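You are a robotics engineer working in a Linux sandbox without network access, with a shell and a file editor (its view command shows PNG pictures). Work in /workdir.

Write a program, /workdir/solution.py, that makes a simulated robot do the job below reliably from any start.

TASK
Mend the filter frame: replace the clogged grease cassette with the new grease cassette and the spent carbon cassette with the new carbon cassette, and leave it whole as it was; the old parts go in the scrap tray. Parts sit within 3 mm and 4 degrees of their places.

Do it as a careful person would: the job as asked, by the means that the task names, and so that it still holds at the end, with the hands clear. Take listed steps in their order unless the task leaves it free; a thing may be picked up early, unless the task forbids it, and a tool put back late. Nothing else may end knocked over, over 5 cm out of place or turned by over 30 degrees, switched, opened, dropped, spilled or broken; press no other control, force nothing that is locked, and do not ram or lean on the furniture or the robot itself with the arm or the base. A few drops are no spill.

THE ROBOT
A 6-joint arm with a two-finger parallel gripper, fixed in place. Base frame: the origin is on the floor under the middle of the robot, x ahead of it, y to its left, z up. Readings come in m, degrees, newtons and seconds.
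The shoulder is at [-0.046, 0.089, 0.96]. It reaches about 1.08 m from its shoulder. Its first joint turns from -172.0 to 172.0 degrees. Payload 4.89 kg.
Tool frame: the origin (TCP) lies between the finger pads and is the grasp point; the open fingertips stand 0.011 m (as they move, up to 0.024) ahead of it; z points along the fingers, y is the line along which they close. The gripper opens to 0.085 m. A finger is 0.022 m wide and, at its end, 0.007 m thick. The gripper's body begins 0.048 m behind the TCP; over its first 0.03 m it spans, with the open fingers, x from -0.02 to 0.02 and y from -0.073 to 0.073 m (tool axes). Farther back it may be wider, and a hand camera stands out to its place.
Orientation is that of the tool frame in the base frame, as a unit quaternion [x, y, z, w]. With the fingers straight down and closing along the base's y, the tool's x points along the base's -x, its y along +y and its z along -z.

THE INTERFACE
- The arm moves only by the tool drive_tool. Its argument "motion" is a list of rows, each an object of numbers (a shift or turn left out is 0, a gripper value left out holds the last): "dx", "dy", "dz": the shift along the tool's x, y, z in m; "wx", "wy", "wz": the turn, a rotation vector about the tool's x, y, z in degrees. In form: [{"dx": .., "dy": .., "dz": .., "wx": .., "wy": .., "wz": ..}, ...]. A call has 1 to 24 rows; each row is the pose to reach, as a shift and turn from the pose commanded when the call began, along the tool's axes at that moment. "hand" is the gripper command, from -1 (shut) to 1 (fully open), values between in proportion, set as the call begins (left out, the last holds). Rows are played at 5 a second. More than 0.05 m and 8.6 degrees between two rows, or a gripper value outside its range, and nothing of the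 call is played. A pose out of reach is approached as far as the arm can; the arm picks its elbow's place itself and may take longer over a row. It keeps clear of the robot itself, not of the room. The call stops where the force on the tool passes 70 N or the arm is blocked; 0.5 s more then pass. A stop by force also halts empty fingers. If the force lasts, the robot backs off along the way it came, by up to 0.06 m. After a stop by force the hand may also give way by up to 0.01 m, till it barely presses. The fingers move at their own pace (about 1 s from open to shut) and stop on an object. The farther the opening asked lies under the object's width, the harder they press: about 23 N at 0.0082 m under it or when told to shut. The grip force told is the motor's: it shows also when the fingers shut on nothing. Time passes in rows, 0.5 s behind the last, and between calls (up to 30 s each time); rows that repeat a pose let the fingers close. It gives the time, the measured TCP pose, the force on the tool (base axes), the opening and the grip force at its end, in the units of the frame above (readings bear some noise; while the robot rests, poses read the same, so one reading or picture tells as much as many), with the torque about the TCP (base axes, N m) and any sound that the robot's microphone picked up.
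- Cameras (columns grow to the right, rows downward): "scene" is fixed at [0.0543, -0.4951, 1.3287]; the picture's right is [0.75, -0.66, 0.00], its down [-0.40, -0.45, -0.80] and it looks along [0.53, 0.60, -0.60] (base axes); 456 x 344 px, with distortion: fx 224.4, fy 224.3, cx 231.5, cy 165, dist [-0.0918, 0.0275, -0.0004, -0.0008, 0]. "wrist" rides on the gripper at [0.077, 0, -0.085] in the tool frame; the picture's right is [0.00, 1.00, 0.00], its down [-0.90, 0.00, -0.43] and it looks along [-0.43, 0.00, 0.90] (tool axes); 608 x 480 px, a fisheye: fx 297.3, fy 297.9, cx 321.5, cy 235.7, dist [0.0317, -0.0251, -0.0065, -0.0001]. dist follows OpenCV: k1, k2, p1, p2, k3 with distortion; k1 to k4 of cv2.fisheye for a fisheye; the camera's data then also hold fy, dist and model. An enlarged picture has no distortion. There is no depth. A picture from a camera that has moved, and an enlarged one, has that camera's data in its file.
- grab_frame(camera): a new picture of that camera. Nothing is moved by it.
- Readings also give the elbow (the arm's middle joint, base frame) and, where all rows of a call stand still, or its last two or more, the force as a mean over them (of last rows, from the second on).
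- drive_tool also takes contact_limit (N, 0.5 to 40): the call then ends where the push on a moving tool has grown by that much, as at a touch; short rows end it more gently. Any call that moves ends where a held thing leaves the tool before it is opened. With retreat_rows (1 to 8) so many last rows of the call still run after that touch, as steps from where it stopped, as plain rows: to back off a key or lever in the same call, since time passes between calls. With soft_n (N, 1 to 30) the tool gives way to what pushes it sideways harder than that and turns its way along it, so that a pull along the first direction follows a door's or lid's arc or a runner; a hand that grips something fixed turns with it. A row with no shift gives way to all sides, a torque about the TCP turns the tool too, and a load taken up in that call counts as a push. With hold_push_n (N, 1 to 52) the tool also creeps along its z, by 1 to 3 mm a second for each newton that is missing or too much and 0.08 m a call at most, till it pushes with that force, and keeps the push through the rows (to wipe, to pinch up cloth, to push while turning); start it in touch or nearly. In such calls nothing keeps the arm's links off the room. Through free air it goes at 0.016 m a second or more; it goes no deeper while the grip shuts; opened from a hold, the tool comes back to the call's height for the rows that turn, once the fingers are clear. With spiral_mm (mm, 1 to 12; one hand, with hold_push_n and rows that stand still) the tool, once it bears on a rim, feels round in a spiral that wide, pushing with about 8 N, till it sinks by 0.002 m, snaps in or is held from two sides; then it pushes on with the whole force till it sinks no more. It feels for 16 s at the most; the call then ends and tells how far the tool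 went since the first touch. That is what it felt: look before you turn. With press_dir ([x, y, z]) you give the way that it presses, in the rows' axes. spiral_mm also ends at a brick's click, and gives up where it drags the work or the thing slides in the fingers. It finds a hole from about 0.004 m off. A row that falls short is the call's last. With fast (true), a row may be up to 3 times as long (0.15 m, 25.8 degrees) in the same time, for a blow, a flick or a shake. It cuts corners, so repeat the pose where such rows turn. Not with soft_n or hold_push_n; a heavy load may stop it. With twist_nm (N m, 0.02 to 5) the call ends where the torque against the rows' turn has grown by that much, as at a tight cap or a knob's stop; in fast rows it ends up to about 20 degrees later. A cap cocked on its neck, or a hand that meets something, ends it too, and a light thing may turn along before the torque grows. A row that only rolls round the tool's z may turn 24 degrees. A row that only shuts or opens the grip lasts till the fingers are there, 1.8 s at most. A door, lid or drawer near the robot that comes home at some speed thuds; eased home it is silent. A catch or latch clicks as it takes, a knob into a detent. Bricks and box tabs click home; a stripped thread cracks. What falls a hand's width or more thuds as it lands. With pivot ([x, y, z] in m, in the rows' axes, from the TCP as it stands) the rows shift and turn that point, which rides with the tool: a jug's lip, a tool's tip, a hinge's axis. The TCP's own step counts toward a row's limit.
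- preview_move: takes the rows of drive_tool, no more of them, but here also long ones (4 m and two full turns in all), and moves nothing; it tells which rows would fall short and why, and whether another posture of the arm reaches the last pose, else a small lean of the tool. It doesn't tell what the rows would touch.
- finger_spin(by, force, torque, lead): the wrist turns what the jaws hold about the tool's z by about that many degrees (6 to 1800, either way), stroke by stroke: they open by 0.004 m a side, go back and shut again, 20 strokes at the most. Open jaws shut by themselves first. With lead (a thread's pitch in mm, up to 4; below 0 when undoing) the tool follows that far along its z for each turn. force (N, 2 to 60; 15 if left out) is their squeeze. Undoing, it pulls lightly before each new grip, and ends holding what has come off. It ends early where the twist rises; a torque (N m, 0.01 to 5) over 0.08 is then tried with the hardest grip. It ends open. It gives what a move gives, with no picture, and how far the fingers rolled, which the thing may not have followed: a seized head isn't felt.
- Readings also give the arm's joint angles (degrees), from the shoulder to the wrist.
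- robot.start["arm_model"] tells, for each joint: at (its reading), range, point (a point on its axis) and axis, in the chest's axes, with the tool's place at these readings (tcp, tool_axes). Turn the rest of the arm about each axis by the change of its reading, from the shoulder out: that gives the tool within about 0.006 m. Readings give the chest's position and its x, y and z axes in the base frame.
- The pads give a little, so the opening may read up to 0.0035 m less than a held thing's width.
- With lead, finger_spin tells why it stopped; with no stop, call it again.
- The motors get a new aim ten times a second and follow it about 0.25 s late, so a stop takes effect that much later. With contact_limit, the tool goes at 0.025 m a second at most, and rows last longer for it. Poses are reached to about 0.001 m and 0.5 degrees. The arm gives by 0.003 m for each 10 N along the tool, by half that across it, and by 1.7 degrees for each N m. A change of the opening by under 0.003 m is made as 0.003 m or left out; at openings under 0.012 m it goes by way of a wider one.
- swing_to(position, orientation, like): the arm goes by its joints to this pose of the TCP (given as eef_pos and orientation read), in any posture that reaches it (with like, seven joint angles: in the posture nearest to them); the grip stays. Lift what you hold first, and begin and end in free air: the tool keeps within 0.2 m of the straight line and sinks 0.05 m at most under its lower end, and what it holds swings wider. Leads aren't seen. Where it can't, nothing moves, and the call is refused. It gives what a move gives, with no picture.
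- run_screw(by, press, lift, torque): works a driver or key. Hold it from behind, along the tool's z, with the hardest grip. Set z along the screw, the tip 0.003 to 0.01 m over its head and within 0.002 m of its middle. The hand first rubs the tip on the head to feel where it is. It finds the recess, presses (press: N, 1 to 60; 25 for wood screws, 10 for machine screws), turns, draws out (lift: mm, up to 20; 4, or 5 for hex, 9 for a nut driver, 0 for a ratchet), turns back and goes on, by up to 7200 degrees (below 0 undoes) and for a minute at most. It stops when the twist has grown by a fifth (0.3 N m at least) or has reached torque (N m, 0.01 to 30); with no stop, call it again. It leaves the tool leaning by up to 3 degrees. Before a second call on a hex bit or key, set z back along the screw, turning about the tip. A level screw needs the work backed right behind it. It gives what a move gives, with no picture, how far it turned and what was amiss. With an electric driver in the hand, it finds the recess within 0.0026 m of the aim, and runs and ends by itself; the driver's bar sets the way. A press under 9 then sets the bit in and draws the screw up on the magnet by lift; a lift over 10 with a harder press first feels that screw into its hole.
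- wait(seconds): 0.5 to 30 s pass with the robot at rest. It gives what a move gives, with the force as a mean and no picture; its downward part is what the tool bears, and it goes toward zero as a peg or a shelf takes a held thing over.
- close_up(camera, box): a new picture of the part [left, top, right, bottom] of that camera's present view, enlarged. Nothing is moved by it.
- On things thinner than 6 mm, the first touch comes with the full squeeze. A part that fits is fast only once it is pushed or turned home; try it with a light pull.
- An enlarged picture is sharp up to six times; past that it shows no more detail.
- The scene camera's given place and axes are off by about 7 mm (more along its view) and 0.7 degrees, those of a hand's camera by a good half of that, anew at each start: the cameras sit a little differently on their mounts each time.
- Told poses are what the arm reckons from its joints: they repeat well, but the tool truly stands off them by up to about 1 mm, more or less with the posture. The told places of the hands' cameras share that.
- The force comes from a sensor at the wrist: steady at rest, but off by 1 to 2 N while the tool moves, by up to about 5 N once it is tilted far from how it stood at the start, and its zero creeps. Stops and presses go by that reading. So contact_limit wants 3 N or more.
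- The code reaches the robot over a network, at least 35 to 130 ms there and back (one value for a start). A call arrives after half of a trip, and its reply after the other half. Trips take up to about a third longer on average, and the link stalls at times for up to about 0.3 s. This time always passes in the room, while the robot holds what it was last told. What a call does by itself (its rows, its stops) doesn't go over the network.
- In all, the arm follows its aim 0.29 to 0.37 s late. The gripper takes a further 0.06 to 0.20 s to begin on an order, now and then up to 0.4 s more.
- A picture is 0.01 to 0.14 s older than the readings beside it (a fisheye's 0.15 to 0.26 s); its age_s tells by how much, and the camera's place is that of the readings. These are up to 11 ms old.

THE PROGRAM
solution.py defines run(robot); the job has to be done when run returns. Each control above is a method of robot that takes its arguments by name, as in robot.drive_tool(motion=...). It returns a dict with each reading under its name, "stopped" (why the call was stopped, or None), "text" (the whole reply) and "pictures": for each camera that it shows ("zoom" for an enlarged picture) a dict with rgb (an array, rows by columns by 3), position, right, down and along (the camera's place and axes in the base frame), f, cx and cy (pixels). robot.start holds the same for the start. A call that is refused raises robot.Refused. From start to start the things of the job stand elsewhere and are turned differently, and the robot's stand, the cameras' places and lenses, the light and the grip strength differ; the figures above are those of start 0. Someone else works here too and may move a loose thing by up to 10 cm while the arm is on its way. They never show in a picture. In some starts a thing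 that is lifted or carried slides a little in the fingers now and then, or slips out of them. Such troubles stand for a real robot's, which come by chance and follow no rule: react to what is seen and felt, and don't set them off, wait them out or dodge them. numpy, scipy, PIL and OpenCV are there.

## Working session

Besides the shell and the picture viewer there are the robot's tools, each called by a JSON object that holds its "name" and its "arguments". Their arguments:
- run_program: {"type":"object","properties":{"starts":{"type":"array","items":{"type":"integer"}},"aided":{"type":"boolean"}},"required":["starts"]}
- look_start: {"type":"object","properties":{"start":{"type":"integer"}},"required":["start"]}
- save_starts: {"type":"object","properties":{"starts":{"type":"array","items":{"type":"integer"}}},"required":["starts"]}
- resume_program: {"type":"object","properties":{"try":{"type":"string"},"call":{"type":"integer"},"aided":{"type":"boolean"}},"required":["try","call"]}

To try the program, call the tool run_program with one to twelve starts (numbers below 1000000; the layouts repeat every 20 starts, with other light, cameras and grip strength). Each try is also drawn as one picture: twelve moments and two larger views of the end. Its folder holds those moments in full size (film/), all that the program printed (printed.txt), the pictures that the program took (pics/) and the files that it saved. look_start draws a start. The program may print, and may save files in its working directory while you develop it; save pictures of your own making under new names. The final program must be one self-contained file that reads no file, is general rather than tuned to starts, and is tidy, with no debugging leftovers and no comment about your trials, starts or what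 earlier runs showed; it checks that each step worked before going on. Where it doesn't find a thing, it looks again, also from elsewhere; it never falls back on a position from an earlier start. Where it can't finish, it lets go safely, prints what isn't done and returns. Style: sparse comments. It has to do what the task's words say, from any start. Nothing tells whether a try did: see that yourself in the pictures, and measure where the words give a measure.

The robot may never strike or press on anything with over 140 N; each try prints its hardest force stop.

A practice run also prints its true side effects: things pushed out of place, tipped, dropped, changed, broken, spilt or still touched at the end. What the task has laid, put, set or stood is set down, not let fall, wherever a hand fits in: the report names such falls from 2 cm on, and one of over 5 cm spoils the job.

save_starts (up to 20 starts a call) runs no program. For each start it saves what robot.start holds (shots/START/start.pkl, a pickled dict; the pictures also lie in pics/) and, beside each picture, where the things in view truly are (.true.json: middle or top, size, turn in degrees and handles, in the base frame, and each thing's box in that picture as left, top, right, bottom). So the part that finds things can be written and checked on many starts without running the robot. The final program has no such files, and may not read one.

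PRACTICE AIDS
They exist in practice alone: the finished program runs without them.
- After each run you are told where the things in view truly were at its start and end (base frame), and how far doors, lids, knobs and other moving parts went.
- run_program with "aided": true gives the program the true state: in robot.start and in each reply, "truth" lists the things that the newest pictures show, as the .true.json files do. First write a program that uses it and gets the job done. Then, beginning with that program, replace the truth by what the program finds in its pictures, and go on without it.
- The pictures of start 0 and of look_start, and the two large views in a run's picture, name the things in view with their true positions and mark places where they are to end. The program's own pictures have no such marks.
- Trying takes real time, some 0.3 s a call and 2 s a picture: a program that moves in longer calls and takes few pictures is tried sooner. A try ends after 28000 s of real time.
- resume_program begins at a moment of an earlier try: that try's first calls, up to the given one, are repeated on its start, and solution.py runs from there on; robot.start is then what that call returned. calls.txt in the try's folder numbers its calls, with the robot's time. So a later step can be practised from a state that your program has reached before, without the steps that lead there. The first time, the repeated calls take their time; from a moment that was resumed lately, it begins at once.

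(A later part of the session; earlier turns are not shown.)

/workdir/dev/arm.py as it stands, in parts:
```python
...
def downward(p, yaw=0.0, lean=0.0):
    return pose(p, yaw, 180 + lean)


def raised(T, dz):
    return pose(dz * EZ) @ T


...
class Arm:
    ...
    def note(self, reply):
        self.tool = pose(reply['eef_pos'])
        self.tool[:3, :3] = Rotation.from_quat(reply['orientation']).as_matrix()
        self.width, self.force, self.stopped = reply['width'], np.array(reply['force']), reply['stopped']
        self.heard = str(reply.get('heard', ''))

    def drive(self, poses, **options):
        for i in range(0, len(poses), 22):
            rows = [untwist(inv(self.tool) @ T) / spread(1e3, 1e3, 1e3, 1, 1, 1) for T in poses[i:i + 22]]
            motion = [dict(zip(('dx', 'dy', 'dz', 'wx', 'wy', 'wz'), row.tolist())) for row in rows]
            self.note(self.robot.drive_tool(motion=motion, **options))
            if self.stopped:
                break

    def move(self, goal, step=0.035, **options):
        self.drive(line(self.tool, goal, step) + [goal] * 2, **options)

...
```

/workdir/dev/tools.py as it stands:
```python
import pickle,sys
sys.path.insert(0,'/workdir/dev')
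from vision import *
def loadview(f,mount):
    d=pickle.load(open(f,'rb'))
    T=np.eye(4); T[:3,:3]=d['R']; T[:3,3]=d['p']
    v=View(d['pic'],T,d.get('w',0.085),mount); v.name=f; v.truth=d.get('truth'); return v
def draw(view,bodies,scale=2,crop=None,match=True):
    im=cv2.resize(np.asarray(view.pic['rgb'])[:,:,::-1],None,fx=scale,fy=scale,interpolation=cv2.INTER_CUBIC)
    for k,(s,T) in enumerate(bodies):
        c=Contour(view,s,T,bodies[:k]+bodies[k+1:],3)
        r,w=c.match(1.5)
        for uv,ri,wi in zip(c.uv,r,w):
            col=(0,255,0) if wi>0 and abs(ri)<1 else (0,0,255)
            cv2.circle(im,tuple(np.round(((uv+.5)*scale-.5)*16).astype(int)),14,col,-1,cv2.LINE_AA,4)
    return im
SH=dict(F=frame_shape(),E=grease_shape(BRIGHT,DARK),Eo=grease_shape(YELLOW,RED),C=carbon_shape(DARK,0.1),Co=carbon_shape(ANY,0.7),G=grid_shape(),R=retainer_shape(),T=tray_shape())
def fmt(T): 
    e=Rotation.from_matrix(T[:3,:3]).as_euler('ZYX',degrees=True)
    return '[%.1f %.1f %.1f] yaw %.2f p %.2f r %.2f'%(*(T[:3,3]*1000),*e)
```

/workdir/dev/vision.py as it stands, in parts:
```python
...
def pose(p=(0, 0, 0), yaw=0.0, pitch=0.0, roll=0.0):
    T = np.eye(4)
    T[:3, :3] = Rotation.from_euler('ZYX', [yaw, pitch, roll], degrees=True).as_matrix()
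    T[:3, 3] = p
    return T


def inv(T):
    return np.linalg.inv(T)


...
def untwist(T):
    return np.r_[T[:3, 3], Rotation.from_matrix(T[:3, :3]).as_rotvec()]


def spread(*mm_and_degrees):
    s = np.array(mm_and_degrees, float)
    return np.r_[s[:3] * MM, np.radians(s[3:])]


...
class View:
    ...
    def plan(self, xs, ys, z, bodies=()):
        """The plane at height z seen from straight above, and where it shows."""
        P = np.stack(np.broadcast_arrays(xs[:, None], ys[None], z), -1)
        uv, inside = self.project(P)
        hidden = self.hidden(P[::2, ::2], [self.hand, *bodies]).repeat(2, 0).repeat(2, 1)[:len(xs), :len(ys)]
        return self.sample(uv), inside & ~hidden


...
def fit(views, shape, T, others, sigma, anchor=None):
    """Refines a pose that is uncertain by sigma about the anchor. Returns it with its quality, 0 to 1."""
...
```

View /tmp/a.png

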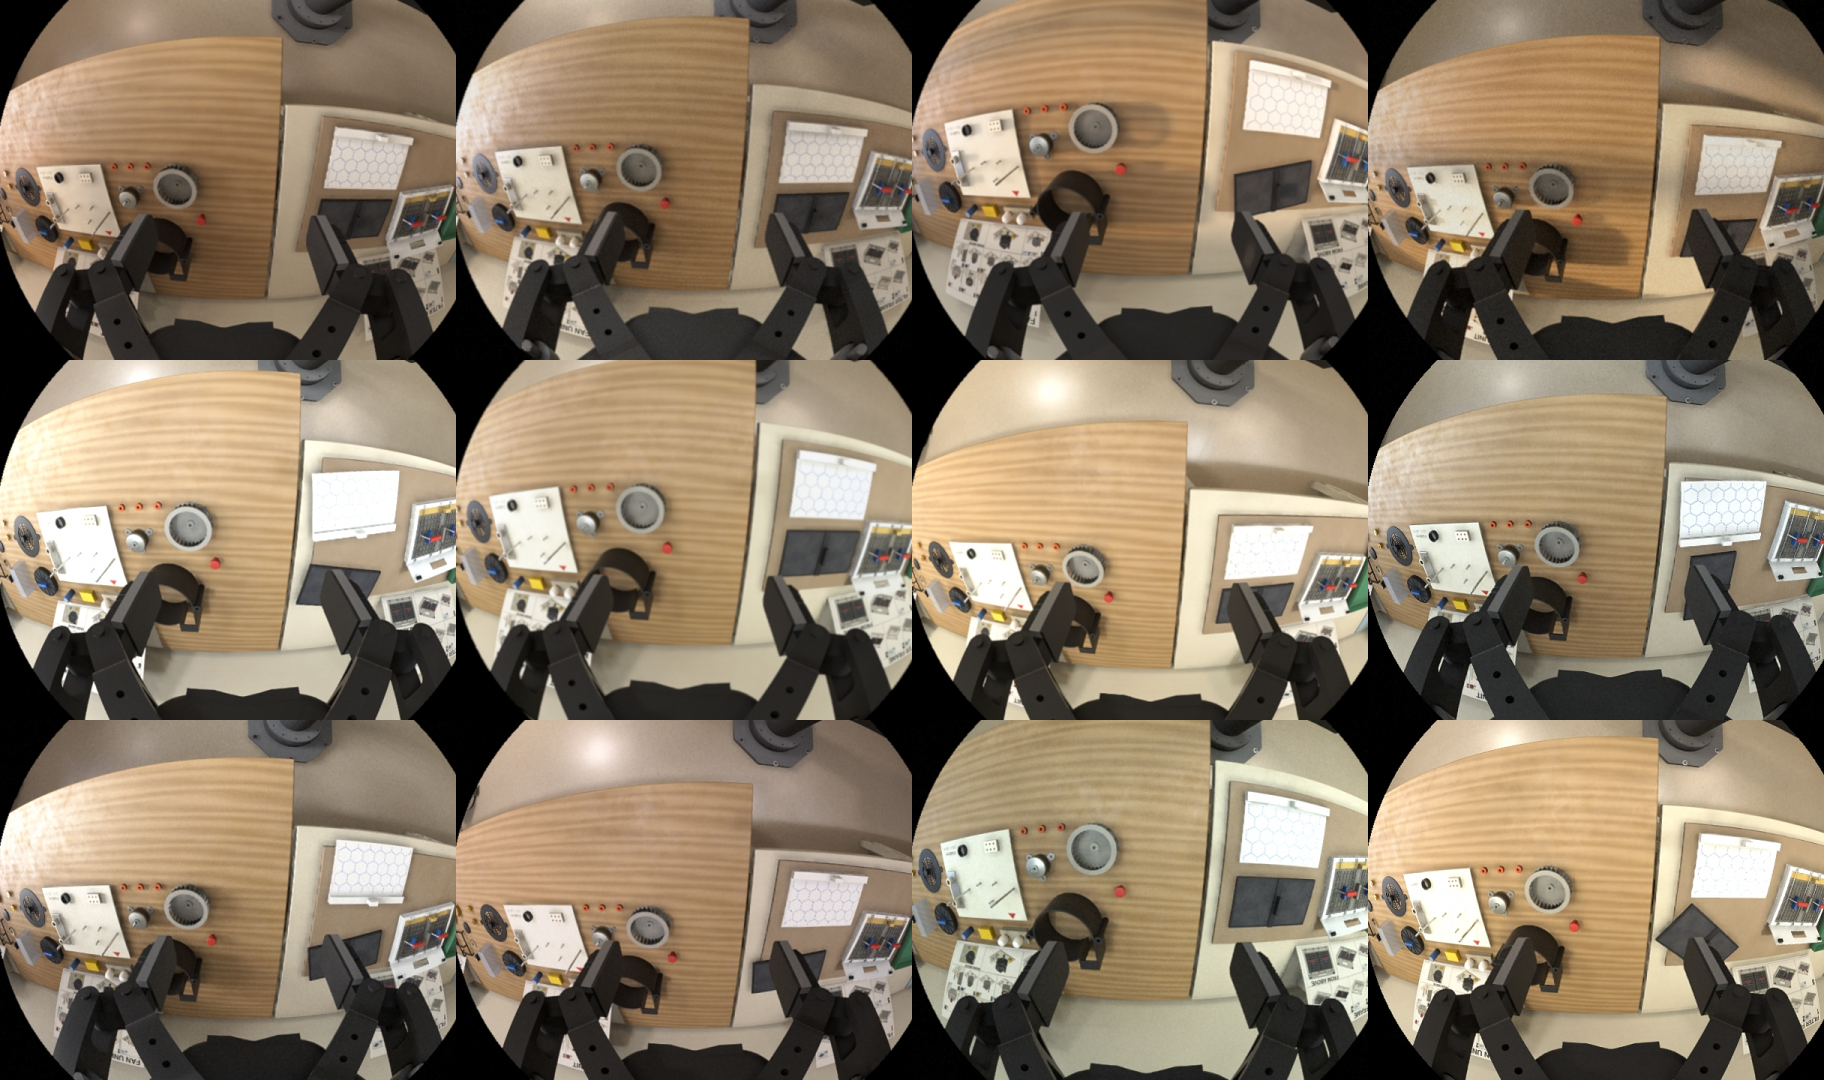

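```bash
cd /workdir/dev; cat > s2.py <<'E'

def run(robot):
    arm = Arm(robot)
    def err(T):
        D = arm.tool @ inv(T)
        return ' '.join('%5.2f' % v for v in np.r_[(arm.tool[:3, 3] - T[:3, 3]) * 1e3, np.degrees(untwist(D)[3:])])
    for P, yaw in (((0.62, 0.25, 0.95), 90), ((0.80, 0.36, 0.93), 5)):
        G = downward(P, yaw)
        arm.move(G, hand=-0.2); print('far  ', err(G))
        arm.drive([arm.tool] * 3); print('hold ', err(G))
        for k in range(3):
            arm.move(G); print('again', err(G))
        for d in (pose((0.0005, 0, 0), 0.3), pose((-0.0003, 0.0004, 0), -0.2), pose((0, -0.0008, 0), 0.5)):
            G = G @ d
            arm.move(G); print('small', err(G))
        for k in range(2):
            G = raised(G, -0.02)
            arm.move(G, step=0.004, contact_limit=5); print('down ', err(G))
        G = raised(G, -0.04)
        arm.move(G, step=0.02); print('down ', err(G))
E
cat vision.py arm.py s2.py > ../solution.py
```

```text
(no output)
```

{"name": "run_program", "arguments": {"starts": [1,3], "aided": true}}

```text
start 1: the program ran to its end; ended at 39 s after 22 calls; force stops 0; side effects: fp panel is still touched; picture: runs/008_start1/film.png
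truly, at the start (base frame, m): filter frame middle [0.689, 0.312, 0.792], turned -94.0 degrees; new grease cassette middle [0.59, 0.021, 0.771], turned -90.0 degrees; new carbon cassette middle [0.773, 0.022, 0.767], turned -90.0 degrees; backing grid middle [0.688, 0.377, 0.779], turned -94.0 degrees; backing grid middle [0.678, 0.248, 0.779], turned -94.0 degrees; wire retainer middle [0.678, 0.378, 0.795], turned -94.0 degrees; wire retainer middle [0.668, 0.248, 0.795], turned -94.0 degrees; clogged grease cassette middle [0.673, 0.313, 0.775], turned -94.0 degrees; spent carbon cassette middle [0.683, 0.312, 0.776], turned -94.0 degrees; scrap top [0.692, 0.632, 0.756], turned -90.0 degrees; brown work board middle [0.694, 0.327, 0.746], turned -90.0 degrees
truly, at the end (base frame, m): filter frame middle [0.689, 0.312, 0.792], turned -94.0 degrees; new grease cassette middle [0.59, 0.021, 0.771], turned -90.0 degrees; new carbon cassette middle [0.773, 0.022, 0.767], turned -90.0 degrees; backing grid middle [0.688, 0.377, 0.779], turned -94.0 degrees; backing grid middle [0.678, 0.248, 0.779], turned -94.0 degrees; wire retainer middle [0.678, 0.378, 0.795], turned -94.0 degrees; wire retainer middle [0.668, 0.248, 0.795], turned -94.0 degrees; clogged grease cassette middle [0.673, 0.313, 0.775], turned -94.0 degrees; spent carbon cassette middle [0.683, 0.312, 0.776], turned -94.0 degrees; scrap top [0.692, 0.632, 0.756], turned -90.0 degrees; brown work board middle [0.694, 0.327, 0.746], turned -90.0 degrees; leaflet middle [1.015, 0.336, 0.873], turned -89.0 degrees; scrap tray middle [0.692, 0.632, 0.772], turned -90.0 degrees
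far   -0.10 -0.50  0.30 -0.08  0.08 -0.32
hold  -0.20 -0.40  0.30 -0.08  0.08 -0.40
again -0.20 -0.50  0.40  0.16 -0.32  0.16
again  0.40  0.40 -0.70 -0.08  0.08  0.16
again -0.10  0.00  0.30 -0.08  0.08  0.16
small -0.10  0.50  0.30 -0.08  0.08 -0.02
small  0.30  0.20  0.30 -0.08  0.08 -0.22
small  0.10 -0.60 -0.80  0.16 -0.33  0.28
down  -0.50  0.10  0.30 -0.08  0.24 -0.05
down  -0.10 -0.40  0.20  0.16 -0.16 -0.05
down   0.10 -0.30 -0.70  0.08  0.08 -0.05
far    0.30  0.50 -0.30 -0.12  0.11  0.04
hold   0.40  0.40 -0.20 -0.12  0.11  0.04
again -0.30  0.00  0.20 -0.12  0.11  0.04
again -0.40  0.00  0.20  0.24 -0.33  0.04
again  1.00  0.00  0.20 -0.12  0.11  0.04
small -0.00  0.24  0.30 -0.12  0.11 -0.23
small -0.17 -0.28 -0.80  0.24 -0.33  0.14
small -0.14  0.52  0.60 -0.12  0.11  0.07
down  -0.14 -0.48 -0.20 -0.12  0.11  0.07
down   0.26 -0.08  0.00 -0.12  0.11 -0.39
down  -0.14 -0.08  4.00  0.13 -0.34  0.07

start 3: the program ran to its end; ended at 39 s after 22 calls; force stops 0; side effects: none; picture: runs/008_start3/film.png
truly, at the start (base frame, m): filter frame middle [0.758, 0.214, 0.792], turned -87.0 degrees; new grease cassette middle [0.628, -0.064, 0.771], turned -90.0 degrees; new carbon cassette middle [0.869, -0.065, 0.767], turned 88.0 degrees; backing grid middle [0.75, 0.278, 0.779], turned -87.0 degrees; backing grid middle [0.755, 0.149, 0.779], turned -87.0 degrees; wire retainer middle [0.74, 0.278, 0.795], turned -87.0 degrees; wire retainer middle [0.746, 0.148, 0.795], turned -87.0 degrees; clogged grease cassette middle [0.743, 0.213, 0.775], turned -87.0 degrees; spent carbon cassette middle [0.753, 0.213, 0.776], turned -87.0 degrees; scrap top [0.729, 0.547, 0.756], turned -90.0 degrees; brown work board middle [0.731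, 0.242, 0.746], turned -90.0 degrees
truly, at the end (base frame, m): filter frame middle [0.758, 0.214, 0.792], turned -87.0 degrees; new grease cassette middle [0.628, -0.064, 0.771], turned -90.0 degrees; new carbon cassette middle [0.869, -0.065, 0.767], turned 88.0 degrees; backing grid middle [0.75, 0.278, 0.779], turned -87.0 degrees; backing grid middle [0.755, 0.149, 0.779], turned -87.0 degrees; wire retainer middle [0.74, 0.278, 0.795], turned -87.0 degrees; wire retainer middle [0.746, 0.148, 0.795], turned -87.0 degrees; clogged grease cassette middle [0.743, 0.213, 0.775], turned -87.0 degrees; spent carbon cassette middle [0.753, 0.213, 0.776], turned -87.0 degrees; scrap top [0.729, 0.547, 0.756], turned -90.0 degrees; brown work board middle [0.731, 0.242, 0.746], turned -90.0 degrees; scrap tray middle [0.729, 0.547, 0.772], turned -90.0 degrees; leaflet middle [1.061, 0.233, 0.873], turned -91.0 degrees
far   -0.50  0.50 -0.50 -0.00  0.16  0.00
hold  -0.50  0.40 -0.50 -0.00  0.16  0.00
again -0.10 -0.80  0.50 -0.00  0.16  0.00
again -0.10  0.00 -0.10  0.24 -0.24  0.00
again  0.80  0.40 -0.20 -0.32  0.00  0.00
small -0.50  0.30  0.00  0.08  0.24 -0.19
small  0.40 -0.80 -0.20 -0.16 -0.49  0.10
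small -0.10  0.40  0.90  0.08  0.24  0.11
down  -0.10  0.60  0.00  0.08  0.24  0.11
down   0.40 -0.00  0.00 -0.16 -0.49  0.11
down  -0.20 -0.30 -0.20  0.08  0.08  0.11
far    0.40 -0.70 -0.20  0.22  0.12 -0.30
hold   0.40 -0.80  0.00  0.22  0.12 -0.19
again  0.40 -0.70  0.00 -0.34 -0.13 -0.19
again  0.10  0.40  0.00  0.22  0.12 -0.19
again  0.10  0.40  0.00  0.22  0.12  0.27
small -0.50 -0.46 -0.20 -0.34 -0.13  0.11
small  0.33 -0.38 -0.30  0.22  0.12 -0.09
small  0.26  0.52 -0.30 -0.34 -0.13 -0.04
down  -0.44 -0.28 -0.10  0.22  0.12 -0.16
down   0.26  0.12  0.30  0.22  0.12 -0.16
down  -0.14 -0.38  0.20 -0.34 -0.13  0.41
```

```bash
cd /workdir/dev; cat > s2.py <<'E'

def run(robot):
    arm = Arm(robot)
    G = downward((0.62, 0.25, 0.98), 3)
    arm.move(G, hand=-0.2)
    log = open('log.txt', 'w')
    for key, d in (('wz', 0.1), ('wx', 0.1), ('wy', 0.1), ('dx', 0.0002), ('dy', 0.0002), ('dz', 0.0002)):
        for k in range(24):
            r = robot.drive_tool(motion=[{key: d if k < 14 else -d}] * 2)
            arm.note(r)
            print(key, k, ' '.join('%5.2f' % v for v in untwist(inv(G) @ arm.tool) / spread(1, 1, 1, 1, 1, 1)), r['joint angles'], file=log)
        robot.drive_tool(motion=[{key: -4 * d}] * 2)
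E
cat vision.py arm.py s2.py > ../solution.py
```

```text
(no output)
```

{"name": "run_program", "arguments": {"starts": [1], "aided": true}}

```text
start 1: the program ran to its end; ended at 181 s after 151 calls; force stops 0; side effects: none; picture: runs/009_start1/film.png
truly, at the start (base frame, m): filter frame middle [0.689, 0.312, 0.792], turned -94.0 degrees; new grease cassette middle [0.59, 0.021, 0.771], turned -90.0 degrees; new carbon cassette middle [0.773, 0.022, 0.767], turned -90.0 degrees; backing grid middle [0.688, 0.377, 0.779], turned -94.0 degrees; backing grid middle [0.678, 0.248, 0.779], turned -94.0 degrees; wire retainer middle [0.678, 0.378, 0.795], turned -94.0 degrees; wire retainer middle [0.668, 0.248, 0.795], turned -94.0 degrees; clogged grease cassette middle [0.673, 0.313, 0.775], turned -94.0 degrees; spent carbon cassette middle [0.683, 0.312, 0.776], turned -94.0 degrees; scrap top [0.692, 0.632, 0.756], turned -90.0 degrees; brown work board middle [0.694, 0.327, 0.746], turned -90.0 degrees
truly, at the end (base frame, m): filter frame middle [0.689, 0.312, 0.792], turned -94.0 degrees; new grease cassette middle [0.59, 0.021, 0.771], turned -90.0 degrees; new carbon cassette middle [0.773, 0.022, 0.767], turned -90.0 degrees; backing grid middle [0.688, 0.377, 0.779], turned -94.0 degrees; backing grid middle [0.678, 0.248, 0.779], turned -94.0 degrees; wire retainer middle [0.678, 0.378, 0.795], turned -94.0 degrees; wire retainer middle [0.668, 0.248, 0.795], turned -94.0 degrees; clogged grease cassette middle [0.673, 0.313, 0.775], turned -94.0 degrees; spent carbon cassette middle [0.683, 0.312, 0.776], turned -94.0 degrees; scrap top [0.692, 0.632, 0.756], turned -90.0 degrees; brown work board middle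 [0.694, 0.327, 0.746], turned -90.0 degrees; leaflet middle [1.015, 0.336, 0.873], turned -89.0 degrees; scrap tray middle [0.692, 0.632, 0.772], turned -90.0 degrees
```

```bash
cd /workdir; awk '{k=$1; if (k!=p) print ""; p=k; if (k=="wz"||k=="wx"||k=="dx") print; else print $1,$2,$3,$4,$5,$6,$7,$8}' runs/009_start1/log.txt | awk 'NR<=200' | cut -c1-100
```

```text
wz 0 -0.26 -0.81 -0.30  0.00  0.00  0.36 [11.3, 18.2, 0.0, 93.0, 111.2, 90.0, 8.7]
wz 1 -0.26 -0.81 -0.30  0.00  0.00  0.36 [11.3, 18.2, 0.0, 93.0, 111.2, 90.0, 8.7]
wz 2 -0.26 -0.81 -0.30  0.00  0.00  0.36 [11.3, 18.2, 0.0, 93.0, 111.2, 90.0, 8.7]
wz 3 -0.26 -0.81 -0.30  0.00  0.00  0.36 [11.3, 18.2, 0.0, 93.0, 111.2, 90.0, 8.7]
wz 4 -0.26 -0.81 -0.30  0.00  0.00  0.36 [11.3, 18.2, 0.0, 93.0, 111.2, 90.0, 8.7]
wz 5 -0.26 -0.81 -0.30  0.00  0.00  0.94 [11.3, 18.2, 0.0, 93.0, 111.2, 90.0, 9.2]
wz 6 -0.26 -0.81 -0.30  0.00  0.00  0.82 [11.3, 18.2, 0.0, 93.0, 111.2, 90.0, 9.2]
wz 7 -0.26 -0.81 -0.30  0.00  0.00  0.82 [11.3, 18.2, 0.0, 93.0, 111.2, 90.0, 9.2]
wz 8 -0.26 -0.81 -0.30  0.00  0.00  0.82 [11.3, 18.2, 0.0, 93.0, 111.2, 90.0, 9.2]
wz 9 -0.26 -0.81 -0.30  0.00  0.00  0.82 [11.3, 18.2, 0.0, 93.0, 111.2, 90.0, 9.2]
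wz 10 -0.26 -0.81 -0.30  0.00  0.00  1.28 [11.3, 18.2, 0.0, 93.0, 111.2, 90.0, 9.7]
wz 11 -0.26 -0.81 -0.30  0.00  0.00  1.28 [11.4, 18.2, 0.0, 93.0, 111.2, 90.0, 9.7]
wz 12 -0.26 -0.81 -0.30  0.00  0.00  1.28 [11.4, 18.2, 0.0, 93.0, 111.2, 90.0, 9.7]
wz 13 -0.26 -0.81 -0.30  0.00  0.00  1.28 [11.4, 18.2, 0.0, 93.0, 111.2, 90.0, 9.7]
wz 14 -0.26 -0.81 -0.20  0.00  0.00  1.28 [11.4, 18.2, 0.0, 93.0, 111.2, 90.0, 9.7]
wz 15 -0.26 -0.81 -0.30  0.00  0.00  1.28 [11.4, 18.2, 0.0, 93.0, 111.2, 90.0, 9.7]
wz 16 -0.26 -0.81 -0.20  0.00  0.00  1.28 [11.4, 18.2, 0.0, 93.0, 111.2, 90.0, 9.7]
wz 17 -0.26 -0.81 -0.30  0.00  0.00  1.28 [11.4, 18.2, 0.0, 93.0, 111.2, 90.0, 9.7]
wz 18 -0.26 -0.81 -0.20  0.00  0.00  0.82 [11.3, 18.2, 0.0, 93.0, 111.2, 90.0, 9.2]
wz 19 -0.26 -0.81 -0.30  0.00  0.00  0.82 [11.4, 18.2, 0.0, 93.0, 111.2, 90.0, 9.2]
wz 20 -0.26 -0.81 -0.30  0.00  0.00  0.82 [11.4, 18.2, 0.0, 93.0, 111.2, 90.0, 9.2]
wz 21 -0.26 -0.81 -0.20  0.00  0.00  0.82 [11.4, 18.2, 0.0, 93.0, 111.2, 90.0, 9.2]
wz 22 -0.26 -0.81 -0.20  0.00  0.00  0.82 [11.4, 18.2, 0.0, 93.0, 111.2, 90.0, 9.2]
wz 23 -0.26 -0.81 -0.20  0.00  0.00  0.25 [11.3, 18.2, 0.0, 93.0, 111.2, 90.0, 8.7]

wx 0 -0.26 -0.81 -0.20  0.00  0.00  0.25 [11.4, 18.2, 0.0, 93.0, 111.2, 90.0, 8.7]
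wx 1 -0.26 -0.81 -0.20  0.00  0.00  0.25 [11.4, 18.2, 0.0, 93.0, 111.2, 90.0, 8.7]
wx 2 -0.26 -0.81 -0.20  0.00  0.00  0.25 [11.3, 18.2, 0.0, 93.0, 111.2, 90.0, 8.7]
wx 3 -0.15 -0.91 -0.10  0.24 -0.22  0.02 [11.5, 18.2, 0.0, 93.1, 111.4, 90.3, 8.5]
wx 4 -0.15 -0.91 -0.10  0.24 -0.22  0.02 [11.5, 18.2, 0.0, 93.1, 111.4, 90.3, 8.5]
wx 5 -0.15 -0.91 -0.10  0.24 -0.22  0.02 [11.5, 18.2, 0.0, 93.1, 111.4, 90.3, 8.5]
wx 6 -0.35 -0.92 -0.20  0.69 -0.10  0.02 [11.6, 18.3, 0.0, 92.9, 111.2, 90.7, 8.6]
wx 7 -0.35 -0.92 -0.20  0.69 -0.10  0.02 [11.6, 18.3, 0.0, 92.9, 111.2, 90.7, 8.6]
wx 8 -0.35 -0.92 -0.20  0.69 -0.10  0.02 [11.6, 18.3, 0.0, 92.9, 111.2, 90.7, 8.6]
wx 9 -0.35 -0.92 -0.20  0.69 -0.10  0.02 [11.6, 18.3, 0.0, 92.9, 111.2, 90.7, 8.6]
wx 10 -0.46 -0.83 -0.40  1.15 -0.08  0.02 [11.8, 18.4, 0.0, 92.7, 111.0, 91.1, 8.8]
wx 11 -0.46 -0.83 -0.40  1.15 -0.08  0.02 [11.8, 18.4, 0.0, 92.7, 111.0, 91.1, 8.8]
wx 12 -0.46 -0.83 -0.40  1.15 -0.08  0.02 [11.8, 18.4, 0.0, 92.7, 111.0, 91.1, 8.8]
wx 13 -0.46 -0.83 -0.40  1.15 -0.08  0.02 [11.8, 18.4, 0.0, 92.7, 111.0, 91.1, 8.8]
wx 14 -0.46 -0.83 -0.40  1.15 -0.08  0.02 [11.8, 18.4, 0.0, 92.7, 111.0, 91.1, 8.8]
wx 15 -0.46 -0.83 -0.40  1.15 -0.08  0.02 [11.8, 18.4, 0.0, 92.7, 111.0, 91.1, 8.8]
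wx 16 -0.46 -0.83 -0.40  1.15 -0.08  0.02 [11.8, 18.4, 0.0, 92.7, 111.0, 91.1, 8.8]
wx 17 -0.46 -0.83 -0.40  1.15 -0.08  0.02 [11.8, 18.4, 0.0, 92.7, 111.0, 91.1, 8.8]
wx 18 -0.46 -0.83 -0.40  1.15 -0.08  0.02 [11.8, 18.4, 0.0, 92.7, 111.0, 91.1, 8.8]
wx 19 -0.46 -0.83 -0.40  1.15 -0.08  0.02 [11.8, 18.4, 0.0, 92.7, 111.0, 91.1, 8.8]
wx 20 -0.46 -0.83 -0.40  1.15 -0.08  0.02 [11.8, 18.4, 0.0, 92.7, 111.0, 91.1, 8.8]
wx 21 -0.55 -0.93 -0.40  0.68  0.25  0.02 [11.6, 18.4, 0.0, 92.5, 110.7, 90.6, 8.6]
wx 22 -0.35 -0.92 -0.30  0.35 -0.22  0.02 [11.5, 18.2, 0.0, 93.0, 111.3, 90.4, 8.5]
wx 23 -0.45 -0.92 -0.40  0.35 -0.22  0.02 [11.5, 18.2, 0.0, 93.0, 111.3, 90.4, 8.5]

wy 0 0.32 -0.28 -0.40 -0.00 0.11 0.02
wy 1 0.32 -0.28 -0.40 -0.00 0.11 0.02
wy 2 0.32 -0.28 -0.40 -0.00 0.11 0.02
wy 3 0.32 -0.28 -0.40 -0.00 0.11 0.02
wy 4 0.32 -0.28 -0.40 -0.00 0.11 0.02
wy 5 0.22 -0.29 -0.50 0.33 0.47 0.02
wy 6 0.21 -0.19 -0.40 0.33 0.47 0.02
wy 7 0.22 -0.29 -0.40 -0.14 0.80 0.02
wy 8 0.22 -0.29 -0.40 -0.14 0.80 0.02
wy 9 0.22 -0.29 -0.50 -0.14 0.80 0.02
wy 10 0.22 -0.29 -0.40 -0.14 0.80 0.02
wy 11 0.12 -0.29 -0.50 0.20 1.15 0.02
wy 12 0.11 -0.19 -0.50 0.20 1.15 0.02
wy 13 0.11 -0.19 -0.50 0.20 1.15 0.02
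wy 14 0.11 -0.19 -0.50 0.20 1.15 0.02
wy 15 0.11 -0.19 -0.50 0.20 1.15 0.02
wy 16 0.11 -0.19 -0.50 0.20 1.15 0.02
wy 17 0.12 -0.29 -0.50 0.20 1.15 0.02
wy 18 0.22 -0.29 -0.50 -0.14 0.80 0.02
wy 19 0.22 -0.29 -0.50 -0.14 0.80 0.02
wy 20 0.22 -0.29 -0.50 -0.14 0.80 0.02
wy 21 0.22 -0.29 -0.50 -0.14 0.80 0.02
wy 22 0.22 -0.29 -0.50 -0.14 0.80 0.02
wy 23 0.12 -0.39 -0.50 0.33 0.47 0.02

dx 0  0.23 -0.49 -0.50 -0.00  0.11  0.02 [11.4, 18.2, 0.0, 92.9, 111.0, 90.0, 8.4]
dx 1  0.23 -0.49 -0.50 -0.00  0.11  0.02 [11.4, 18.2, 0.0, 92.9, 111.0, 90.0, 8.4]
dx 2  0.23 -0.49 -0.50 -0.00  0.11  0.02 [11.4, 18.2, 0.0, 92.9, 111.0, 90.0, 8.4]
dx 3  0.84 -0.76 -0.40 -0.00  0.11  0.02 [11.4, 18.1, 0.0, 93.0, 111.1, 90.0, 8.4]
dx 4  0.84 -0.76 -0.30 -0.00  0.11  0.02 [11.4, 18.1, 0.0, 93.0, 111.1, 90.0, 8.4]
dx 5  0.84 -0.76 -0.30 -0.00  0.11  0.02 [11.4, 18.1, 0.0, 93.0, 111.1, 90.0, 8.4]
dx 6  0.84 -0.76 -0.30 -0.00  0.11  0.02 [11.4, 18.1, 0.0, 93.0, 111.1, 90.0, 8.4]
dx 7  1.63 -0.52  0.00 -0.00  0.11  0.02 [11.4, 18.0, 0.0, 93.2, 111.1, 90.0, 8.4]
dx 8  1.53 -0.52  0.00 -0.00  0.11  0.02 [11.4, 18.0, 0.0, 93.2, 111.1, 90.0, 8.4]
dx 9  1.53 -0.52  0.00 -0.00  0.11  0.02 [11.4, 18.0, 0.0, 93.2, 111.1, 90.0, 8.4]
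dx 10  1.53 -0.52  0.00 -0.00  0.11  0.02 [11.4, 18.0, 0.0, 93.2, 111.1, 90.0, 8.4]
dx 11  1.53 -0.52  0.00 -0.00  0.11  0.02 [11.4, 18.0, 0.0, 93.2, 111.1, 90.0, 8.4]
dx 12  2.56 -1.07  0.00 -0.00  0.11  0.02 [11.3, 17.9, 0.0, 93.3, 111.2, 90.0, 8.4]
dx 13  3.03 -0.44 -0.20 -0.00  0.11  0.02 [11.4, 17.9, 0.0, 93.4, 111.2, 90.0, 8.4]
dx 14  3.03 -0.44 -0.20 -0.00  0.11  0.02 [11.4, 17.9, 0.0, 93.4, 111.2, 90.0, 8.4]
dx 15  3.03 -0.54 -0.20 -0.00  0.11  0.02 [11.4, 17.9, 0.0, 93.4, 111.2, 90.0, 8.4]
dx 16  2.32 -0.28 -0.20 -0.00  0.11  0.02 [11.4, 18.0, 0.0, 93.2, 111.1, 90.0, 8.4]
dx 17  2.31 -0.18 -0.30 -0.00  0.11  0.02 [11.4, 18.0, 0.0, 93.2, 111.1, 90.0, 8.4]
dx 18  2.31 -0.18 -0.30 -0.00  0.11  0.02 [11.4, 18.0, 0.0, 93.2, 111.1, 90.0, 8.4]
dx 19  2.31 -0.18 -0.30 -0.00  0.11  0.02 [11.4, 18.0, 0.0, 93.2, 111.1, 90.0, 8.4]
dx 20  2.31 -0.18 -0.30 -0.00  0.11  0.02 [11.4, 18.0, 0.0, 93.2, 111.1, 90.0, 8.4]
dx 21  1.22 -0.44 -0.10 -0.00  0.11  0.02 [11.4, 18.1, 0.0, 93.1, 111.1, 90.0, 8.4]
dx 22  1.22 -0.44 -0.10 -0.00  0.11  0.02 [11.4, 18.1, 0.0, 93.1, 111.1, 90.0, 8.4]
dx 23  1.22 -0.44 -0.10 -0.00  0.11  0.02 [11.4, 18.1, 0.0, 93.1, 111.1, 90.0, 8.4]

dy 0 0.04 -0.80 -0.20 -0.00 0.11 0.02
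dy 1 0.04 -0.80 -0.20 -0.00 0.11 0.02
dy 2 0.04 -0.80 -0.20 -0.00 0.11 0.02
dy 3 0.39 0.12 -0.30 -0.00 0.11 0.02
dy 4 0.39 0.12 -0.30 -0.00 0.11 0.02
dy 5 -0.14 0.79 -0.10 -0.00 0.11 0.02
dy 6 -0.14 0.79 -0.10 -0.00 0.11 0.02
dy 7 -0.14 0.79 -0.10 -0.00 0.11 0.02
dy 8 -0.14 0.79 -0.10 -0.00 0.11 0.02
dy 9 0.22 1.51 -0.30 -0.00 0.11 0.02
dy 10 0.22 1.51 -0.30 -0.00 0.11 0.02
dy 11 0.22 1.51 -0.30 -0.00 0.11 0.02
dy 12 0.22 1.51 -0.30 -0.00 0.11 0.02
dy 13 -0.60 1.97 -0.30 -0.00 0.11 0.02
dy 14 -0.61 2.07 -0.20 -0.00 0.11 0.02
dy 15 0.32 1.62 -0.10 -0.00 0.11 0.02
dy 16 0.32 1.62 -0.20 -0.00 0.11 0.02
dy 17 0.32 1.62 -0.20 -0.00 0.11 0.02
dy 18 0.32 1.62 -0.20 -0.00 0.11 0.02
dy 19 -0.06 1.20 -0.20 -0.00 0.11 0.02
dy 20 -0.06 1.20 -0.30 -0.00 0.11 0.02
dy 21 -0.06 1.20 -0.20 -0.00 0.11 0.02
dy 22 -0.06 1.20 -0.30 -0.00 0.11 0.02
dy 23 0.19 0.21 0.00 -0.00 0.11 0.02

dz 0 -0.28 -0.32 -0.10 -0.00 0.11 0.02
dz 1 -0.28 -0.32 -0.10 -0.00 0.11 0.02
dz 2 -0.18 -0.31 -0.10 -0.00 0.11 0.02
dz 3 -0.57 -0.53 0.80 -0.00 0.11 0.02
dz 4 -0.67 -0.54 0.70 -0.00 0.11 0.02
dz 5 -0.67 -0.54 0.80 -0.00 0.11 0.02
dz 6 -0.67 -0.64 0.80 -0.00 0.11 0.02
dz 7 -0.57 -0.53 0.80 -0.00 0.11 0.02
dz 8 -0.37 -0.52 1.90 -0.00 0.11 0.02
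dz 9 -0.38 -0.42 1.90 -0.00 0.11 0.02
dz 10 -0.38 -0.42 1.90 -0.00 0.11 0.02
dz 11 -0.38 -0.42 1.90 -0.00 0.11 0.02
dz 12 -0.38 -0.42 1.90 -0.00 0.11 0.02
dz 13 -0.38 -0.42 3.00 -0.00 0.11 0.02
dz 14 -0.38 -0.42 3.00 -0.00 0.11 0.02
dz 15 -0.59 -0.23 1.80 -0.00 0.11 0.02
dz 16 -0.59 -0.23 1.90 -0.00 0.11 0.02
dz 17 -0.59 -0.23 1.90 -0.00 0.11 0.02
dz 18 -0.59 -0.23 1.90 -0.00 0.11 0.02
dz 19 -0.59 -0.23 1.90 -0.00 0.11 0.02
dz 20 -0.38 -0.42 0.70 -0.00 0.11 0.02
dz 21 -0.38 -0.42 0.80 -0.00 0.11 0.02
dz 22 -0.38 -0.42 0.80 -0.00 0.11 0.02
dz 23 -0.38 -0.42 0.80 -0.00 0.11 0.02
```

```bash
cd /workdir/dev; cat > t4.py <<'E'
from tools import *
import time
CELL=0.003
def blur(a,s): return cv2.GaussianBlur(a,(0,0),s)
def free_table(views, xs, ys, z):
    plain, grain = True, []
    for view in views:
        image, shows = view.plan(xs, ys, z)
        image = np.log(image.clip(0) + 10)
        steep = np.hypot(*np.gradient(blur(image, 1.0), axis=(0, 1))).max(-1)
        plain &= shows & (steep < 0.085)
        grain.append(blur(image.mean(-1), 1.0) - blur(image.mean(-1), 3.0))
    a, b = (g.clip(-0.03,0.03) for g in grain)
    ncc = blur(a * b, 6) / np.sqrt(blur(a * a, 6) * blur(b * b, 6) + 1e-10)
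    return plain, ncc, image, steep
ims=[]
for s in range(12):
    m=np.eye(4)
    vs=[loadview(f'/workdir/runs/007_start{s}/{n}.pkl',m) for n in('s2','s3')]
    y=vs[0].tool[1,3]
    xs,ys=np.arange(0.15,0.95,CELL),np.arange(y-0.3,y+0.3,CELL)
    plain,ncc,image,steep=free_table(vs,xs,ys,0.740)
    im=(np.exp(image)-10).clip(0,255)[:,:,::-1]
    im2=np.dstack([plain*255.,(ncc>0.6)*255.,ncc.clip(0,1)*0])
    im[plain&(ncc>0.6)]*=[0.6,1,0.6]
    ims.append(np.hstack([im,im2]))
    good=(slice(90,130),slice(60,110))
    print(s,np.percentile(steep[good],[50,99,100]).round(3),np.percentile(ncc[good],[0,5,50]).round(2))
cv2.imwrite('/tmp/a.png',np.vstack([np.hstack(ims[i:i+4]) for i in (0,4,8)]))
E
python3 t4.py
```

```text
0 [0.024 0.046 0.049] [0.96 0.97 0.99]
1 [0.024 0.047 0.055] [0.9  0.93 0.94]
2 [0.027 0.236 0.298] [0.17 0.47 0.9 ]
3 [0.026 0.05  0.058] [0.96 0.97 0.98]
4 [0.022 0.046 0.061] [0.74 0.9  0.92]
5 [0.023 0.097 0.204] [-0.21  0.45  0.99]
6 [0.021 0.041 0.047] [0.88 0.92 0.95]
7 [0.023 0.045 0.055] [0.97 0.97 0.98]
8 [0.025 0.049 0.052] [0.98 0.98 0.99]
9 [0.021 0.045 0.05 ] [0.72 0.92 0.99]
10 [0.023 0.212 0.269] [-0.38  0.07  0.85]
11 [0.024 0.051 0.073] [0.94 0.97 0.99][ WARN:0@0.802] global loadsave.cpp:1063 imwrite_ Unsupported depth image for selected encoder is fallbacked to CV_8U.
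```

View /tmp/a.png

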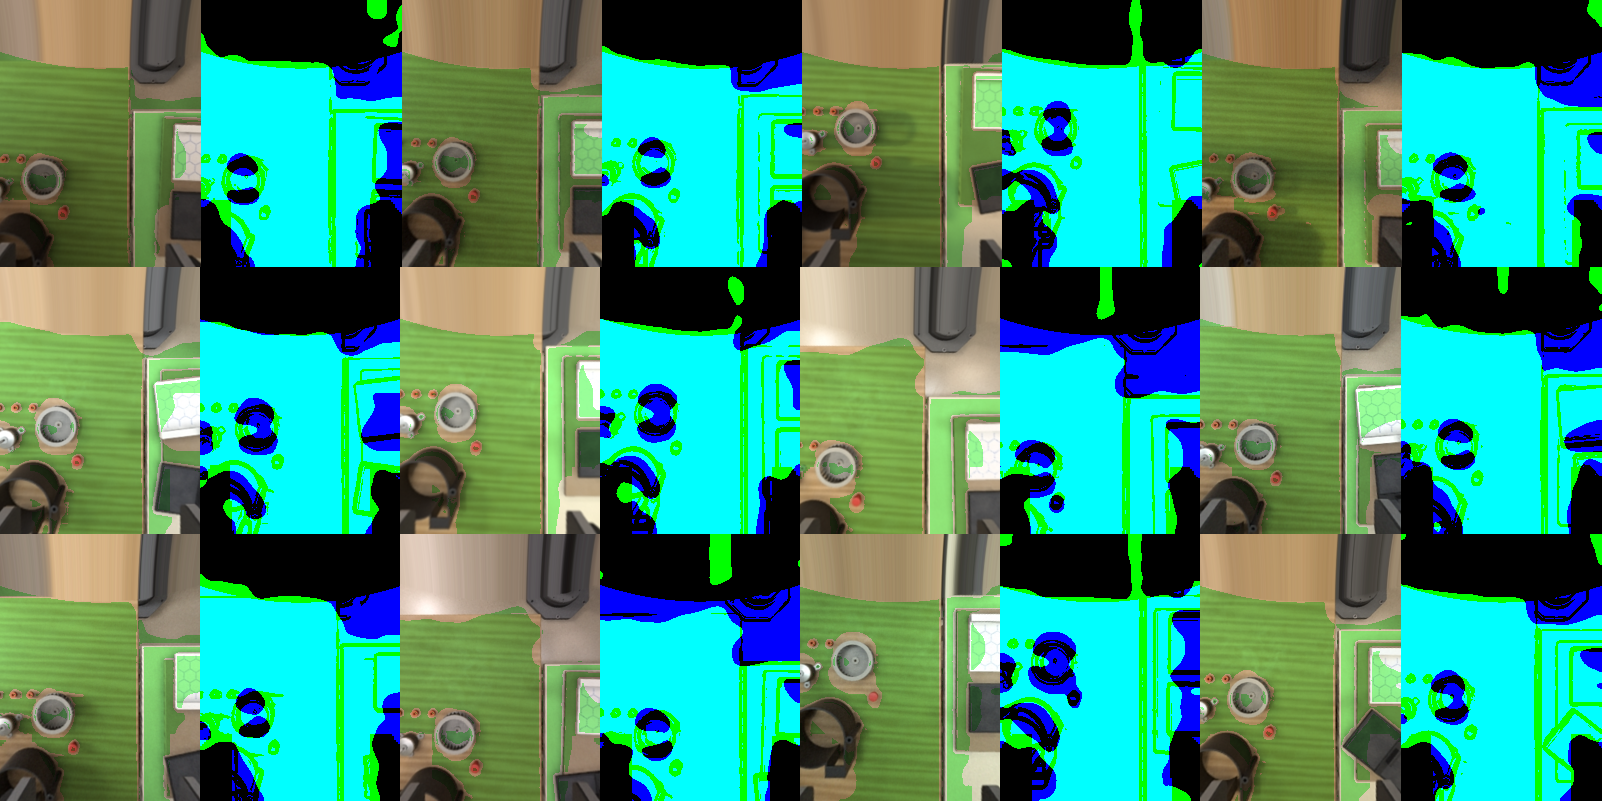

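```bash
cd /workdir/dev; cat > t5.py <<'E'
from tools import *
ims=[]
for s in (1,2,6,9):
    m=np.eye(4)
    v=loadview(f'/workdir/runs/007_start{s}/t0.pkl',m)
    t=[x for x in v.truth if x['name']=='scrap'][0]
    T=pose((*t['top'][:2],0.752),t['yaw']+90)
    T2,q=fit([v],SH['T'],T,[],spread(3,3,5,.3,.3,1)); print(fmt(T),fmt(T2),q)
    ims.append(draw(v,[(SH['T'],T2)])[60:800,350:1216])
cv2.imwrite('/tmp/a.png',np.vstack([np.hstack(ims[i:i+2]) for i in (0,2)]))
E
python3 t5.py
```

```text
[692.0 632.0 752.0] yaw 0.00 p 0.00 r 0.00 [694.7 628.8 745.1] yaw -0.17 p 0.01 r -0.05 0.4243395650347445
[575.0 574.0 752.0] yaw -1.00 p 0.00 r 0.00 [576.9 579.0 747.7] yaw -1.30 p -0.02 r -0.05 0.5899859590521711
[778.0 605.0 752.0] yaw 1.00 p 0.00 r 0.00 [779.6 603.9 757.9] yaw 0.97 p -0.01 r 0.04 0.5161214578380401
[784.0 532.0 752.0] yaw -2.00 p 0.00 r 0.00 [787.1 532.0 753.8] yaw -1.68 p -0.02 r 0.02 0.5761721721834281
```

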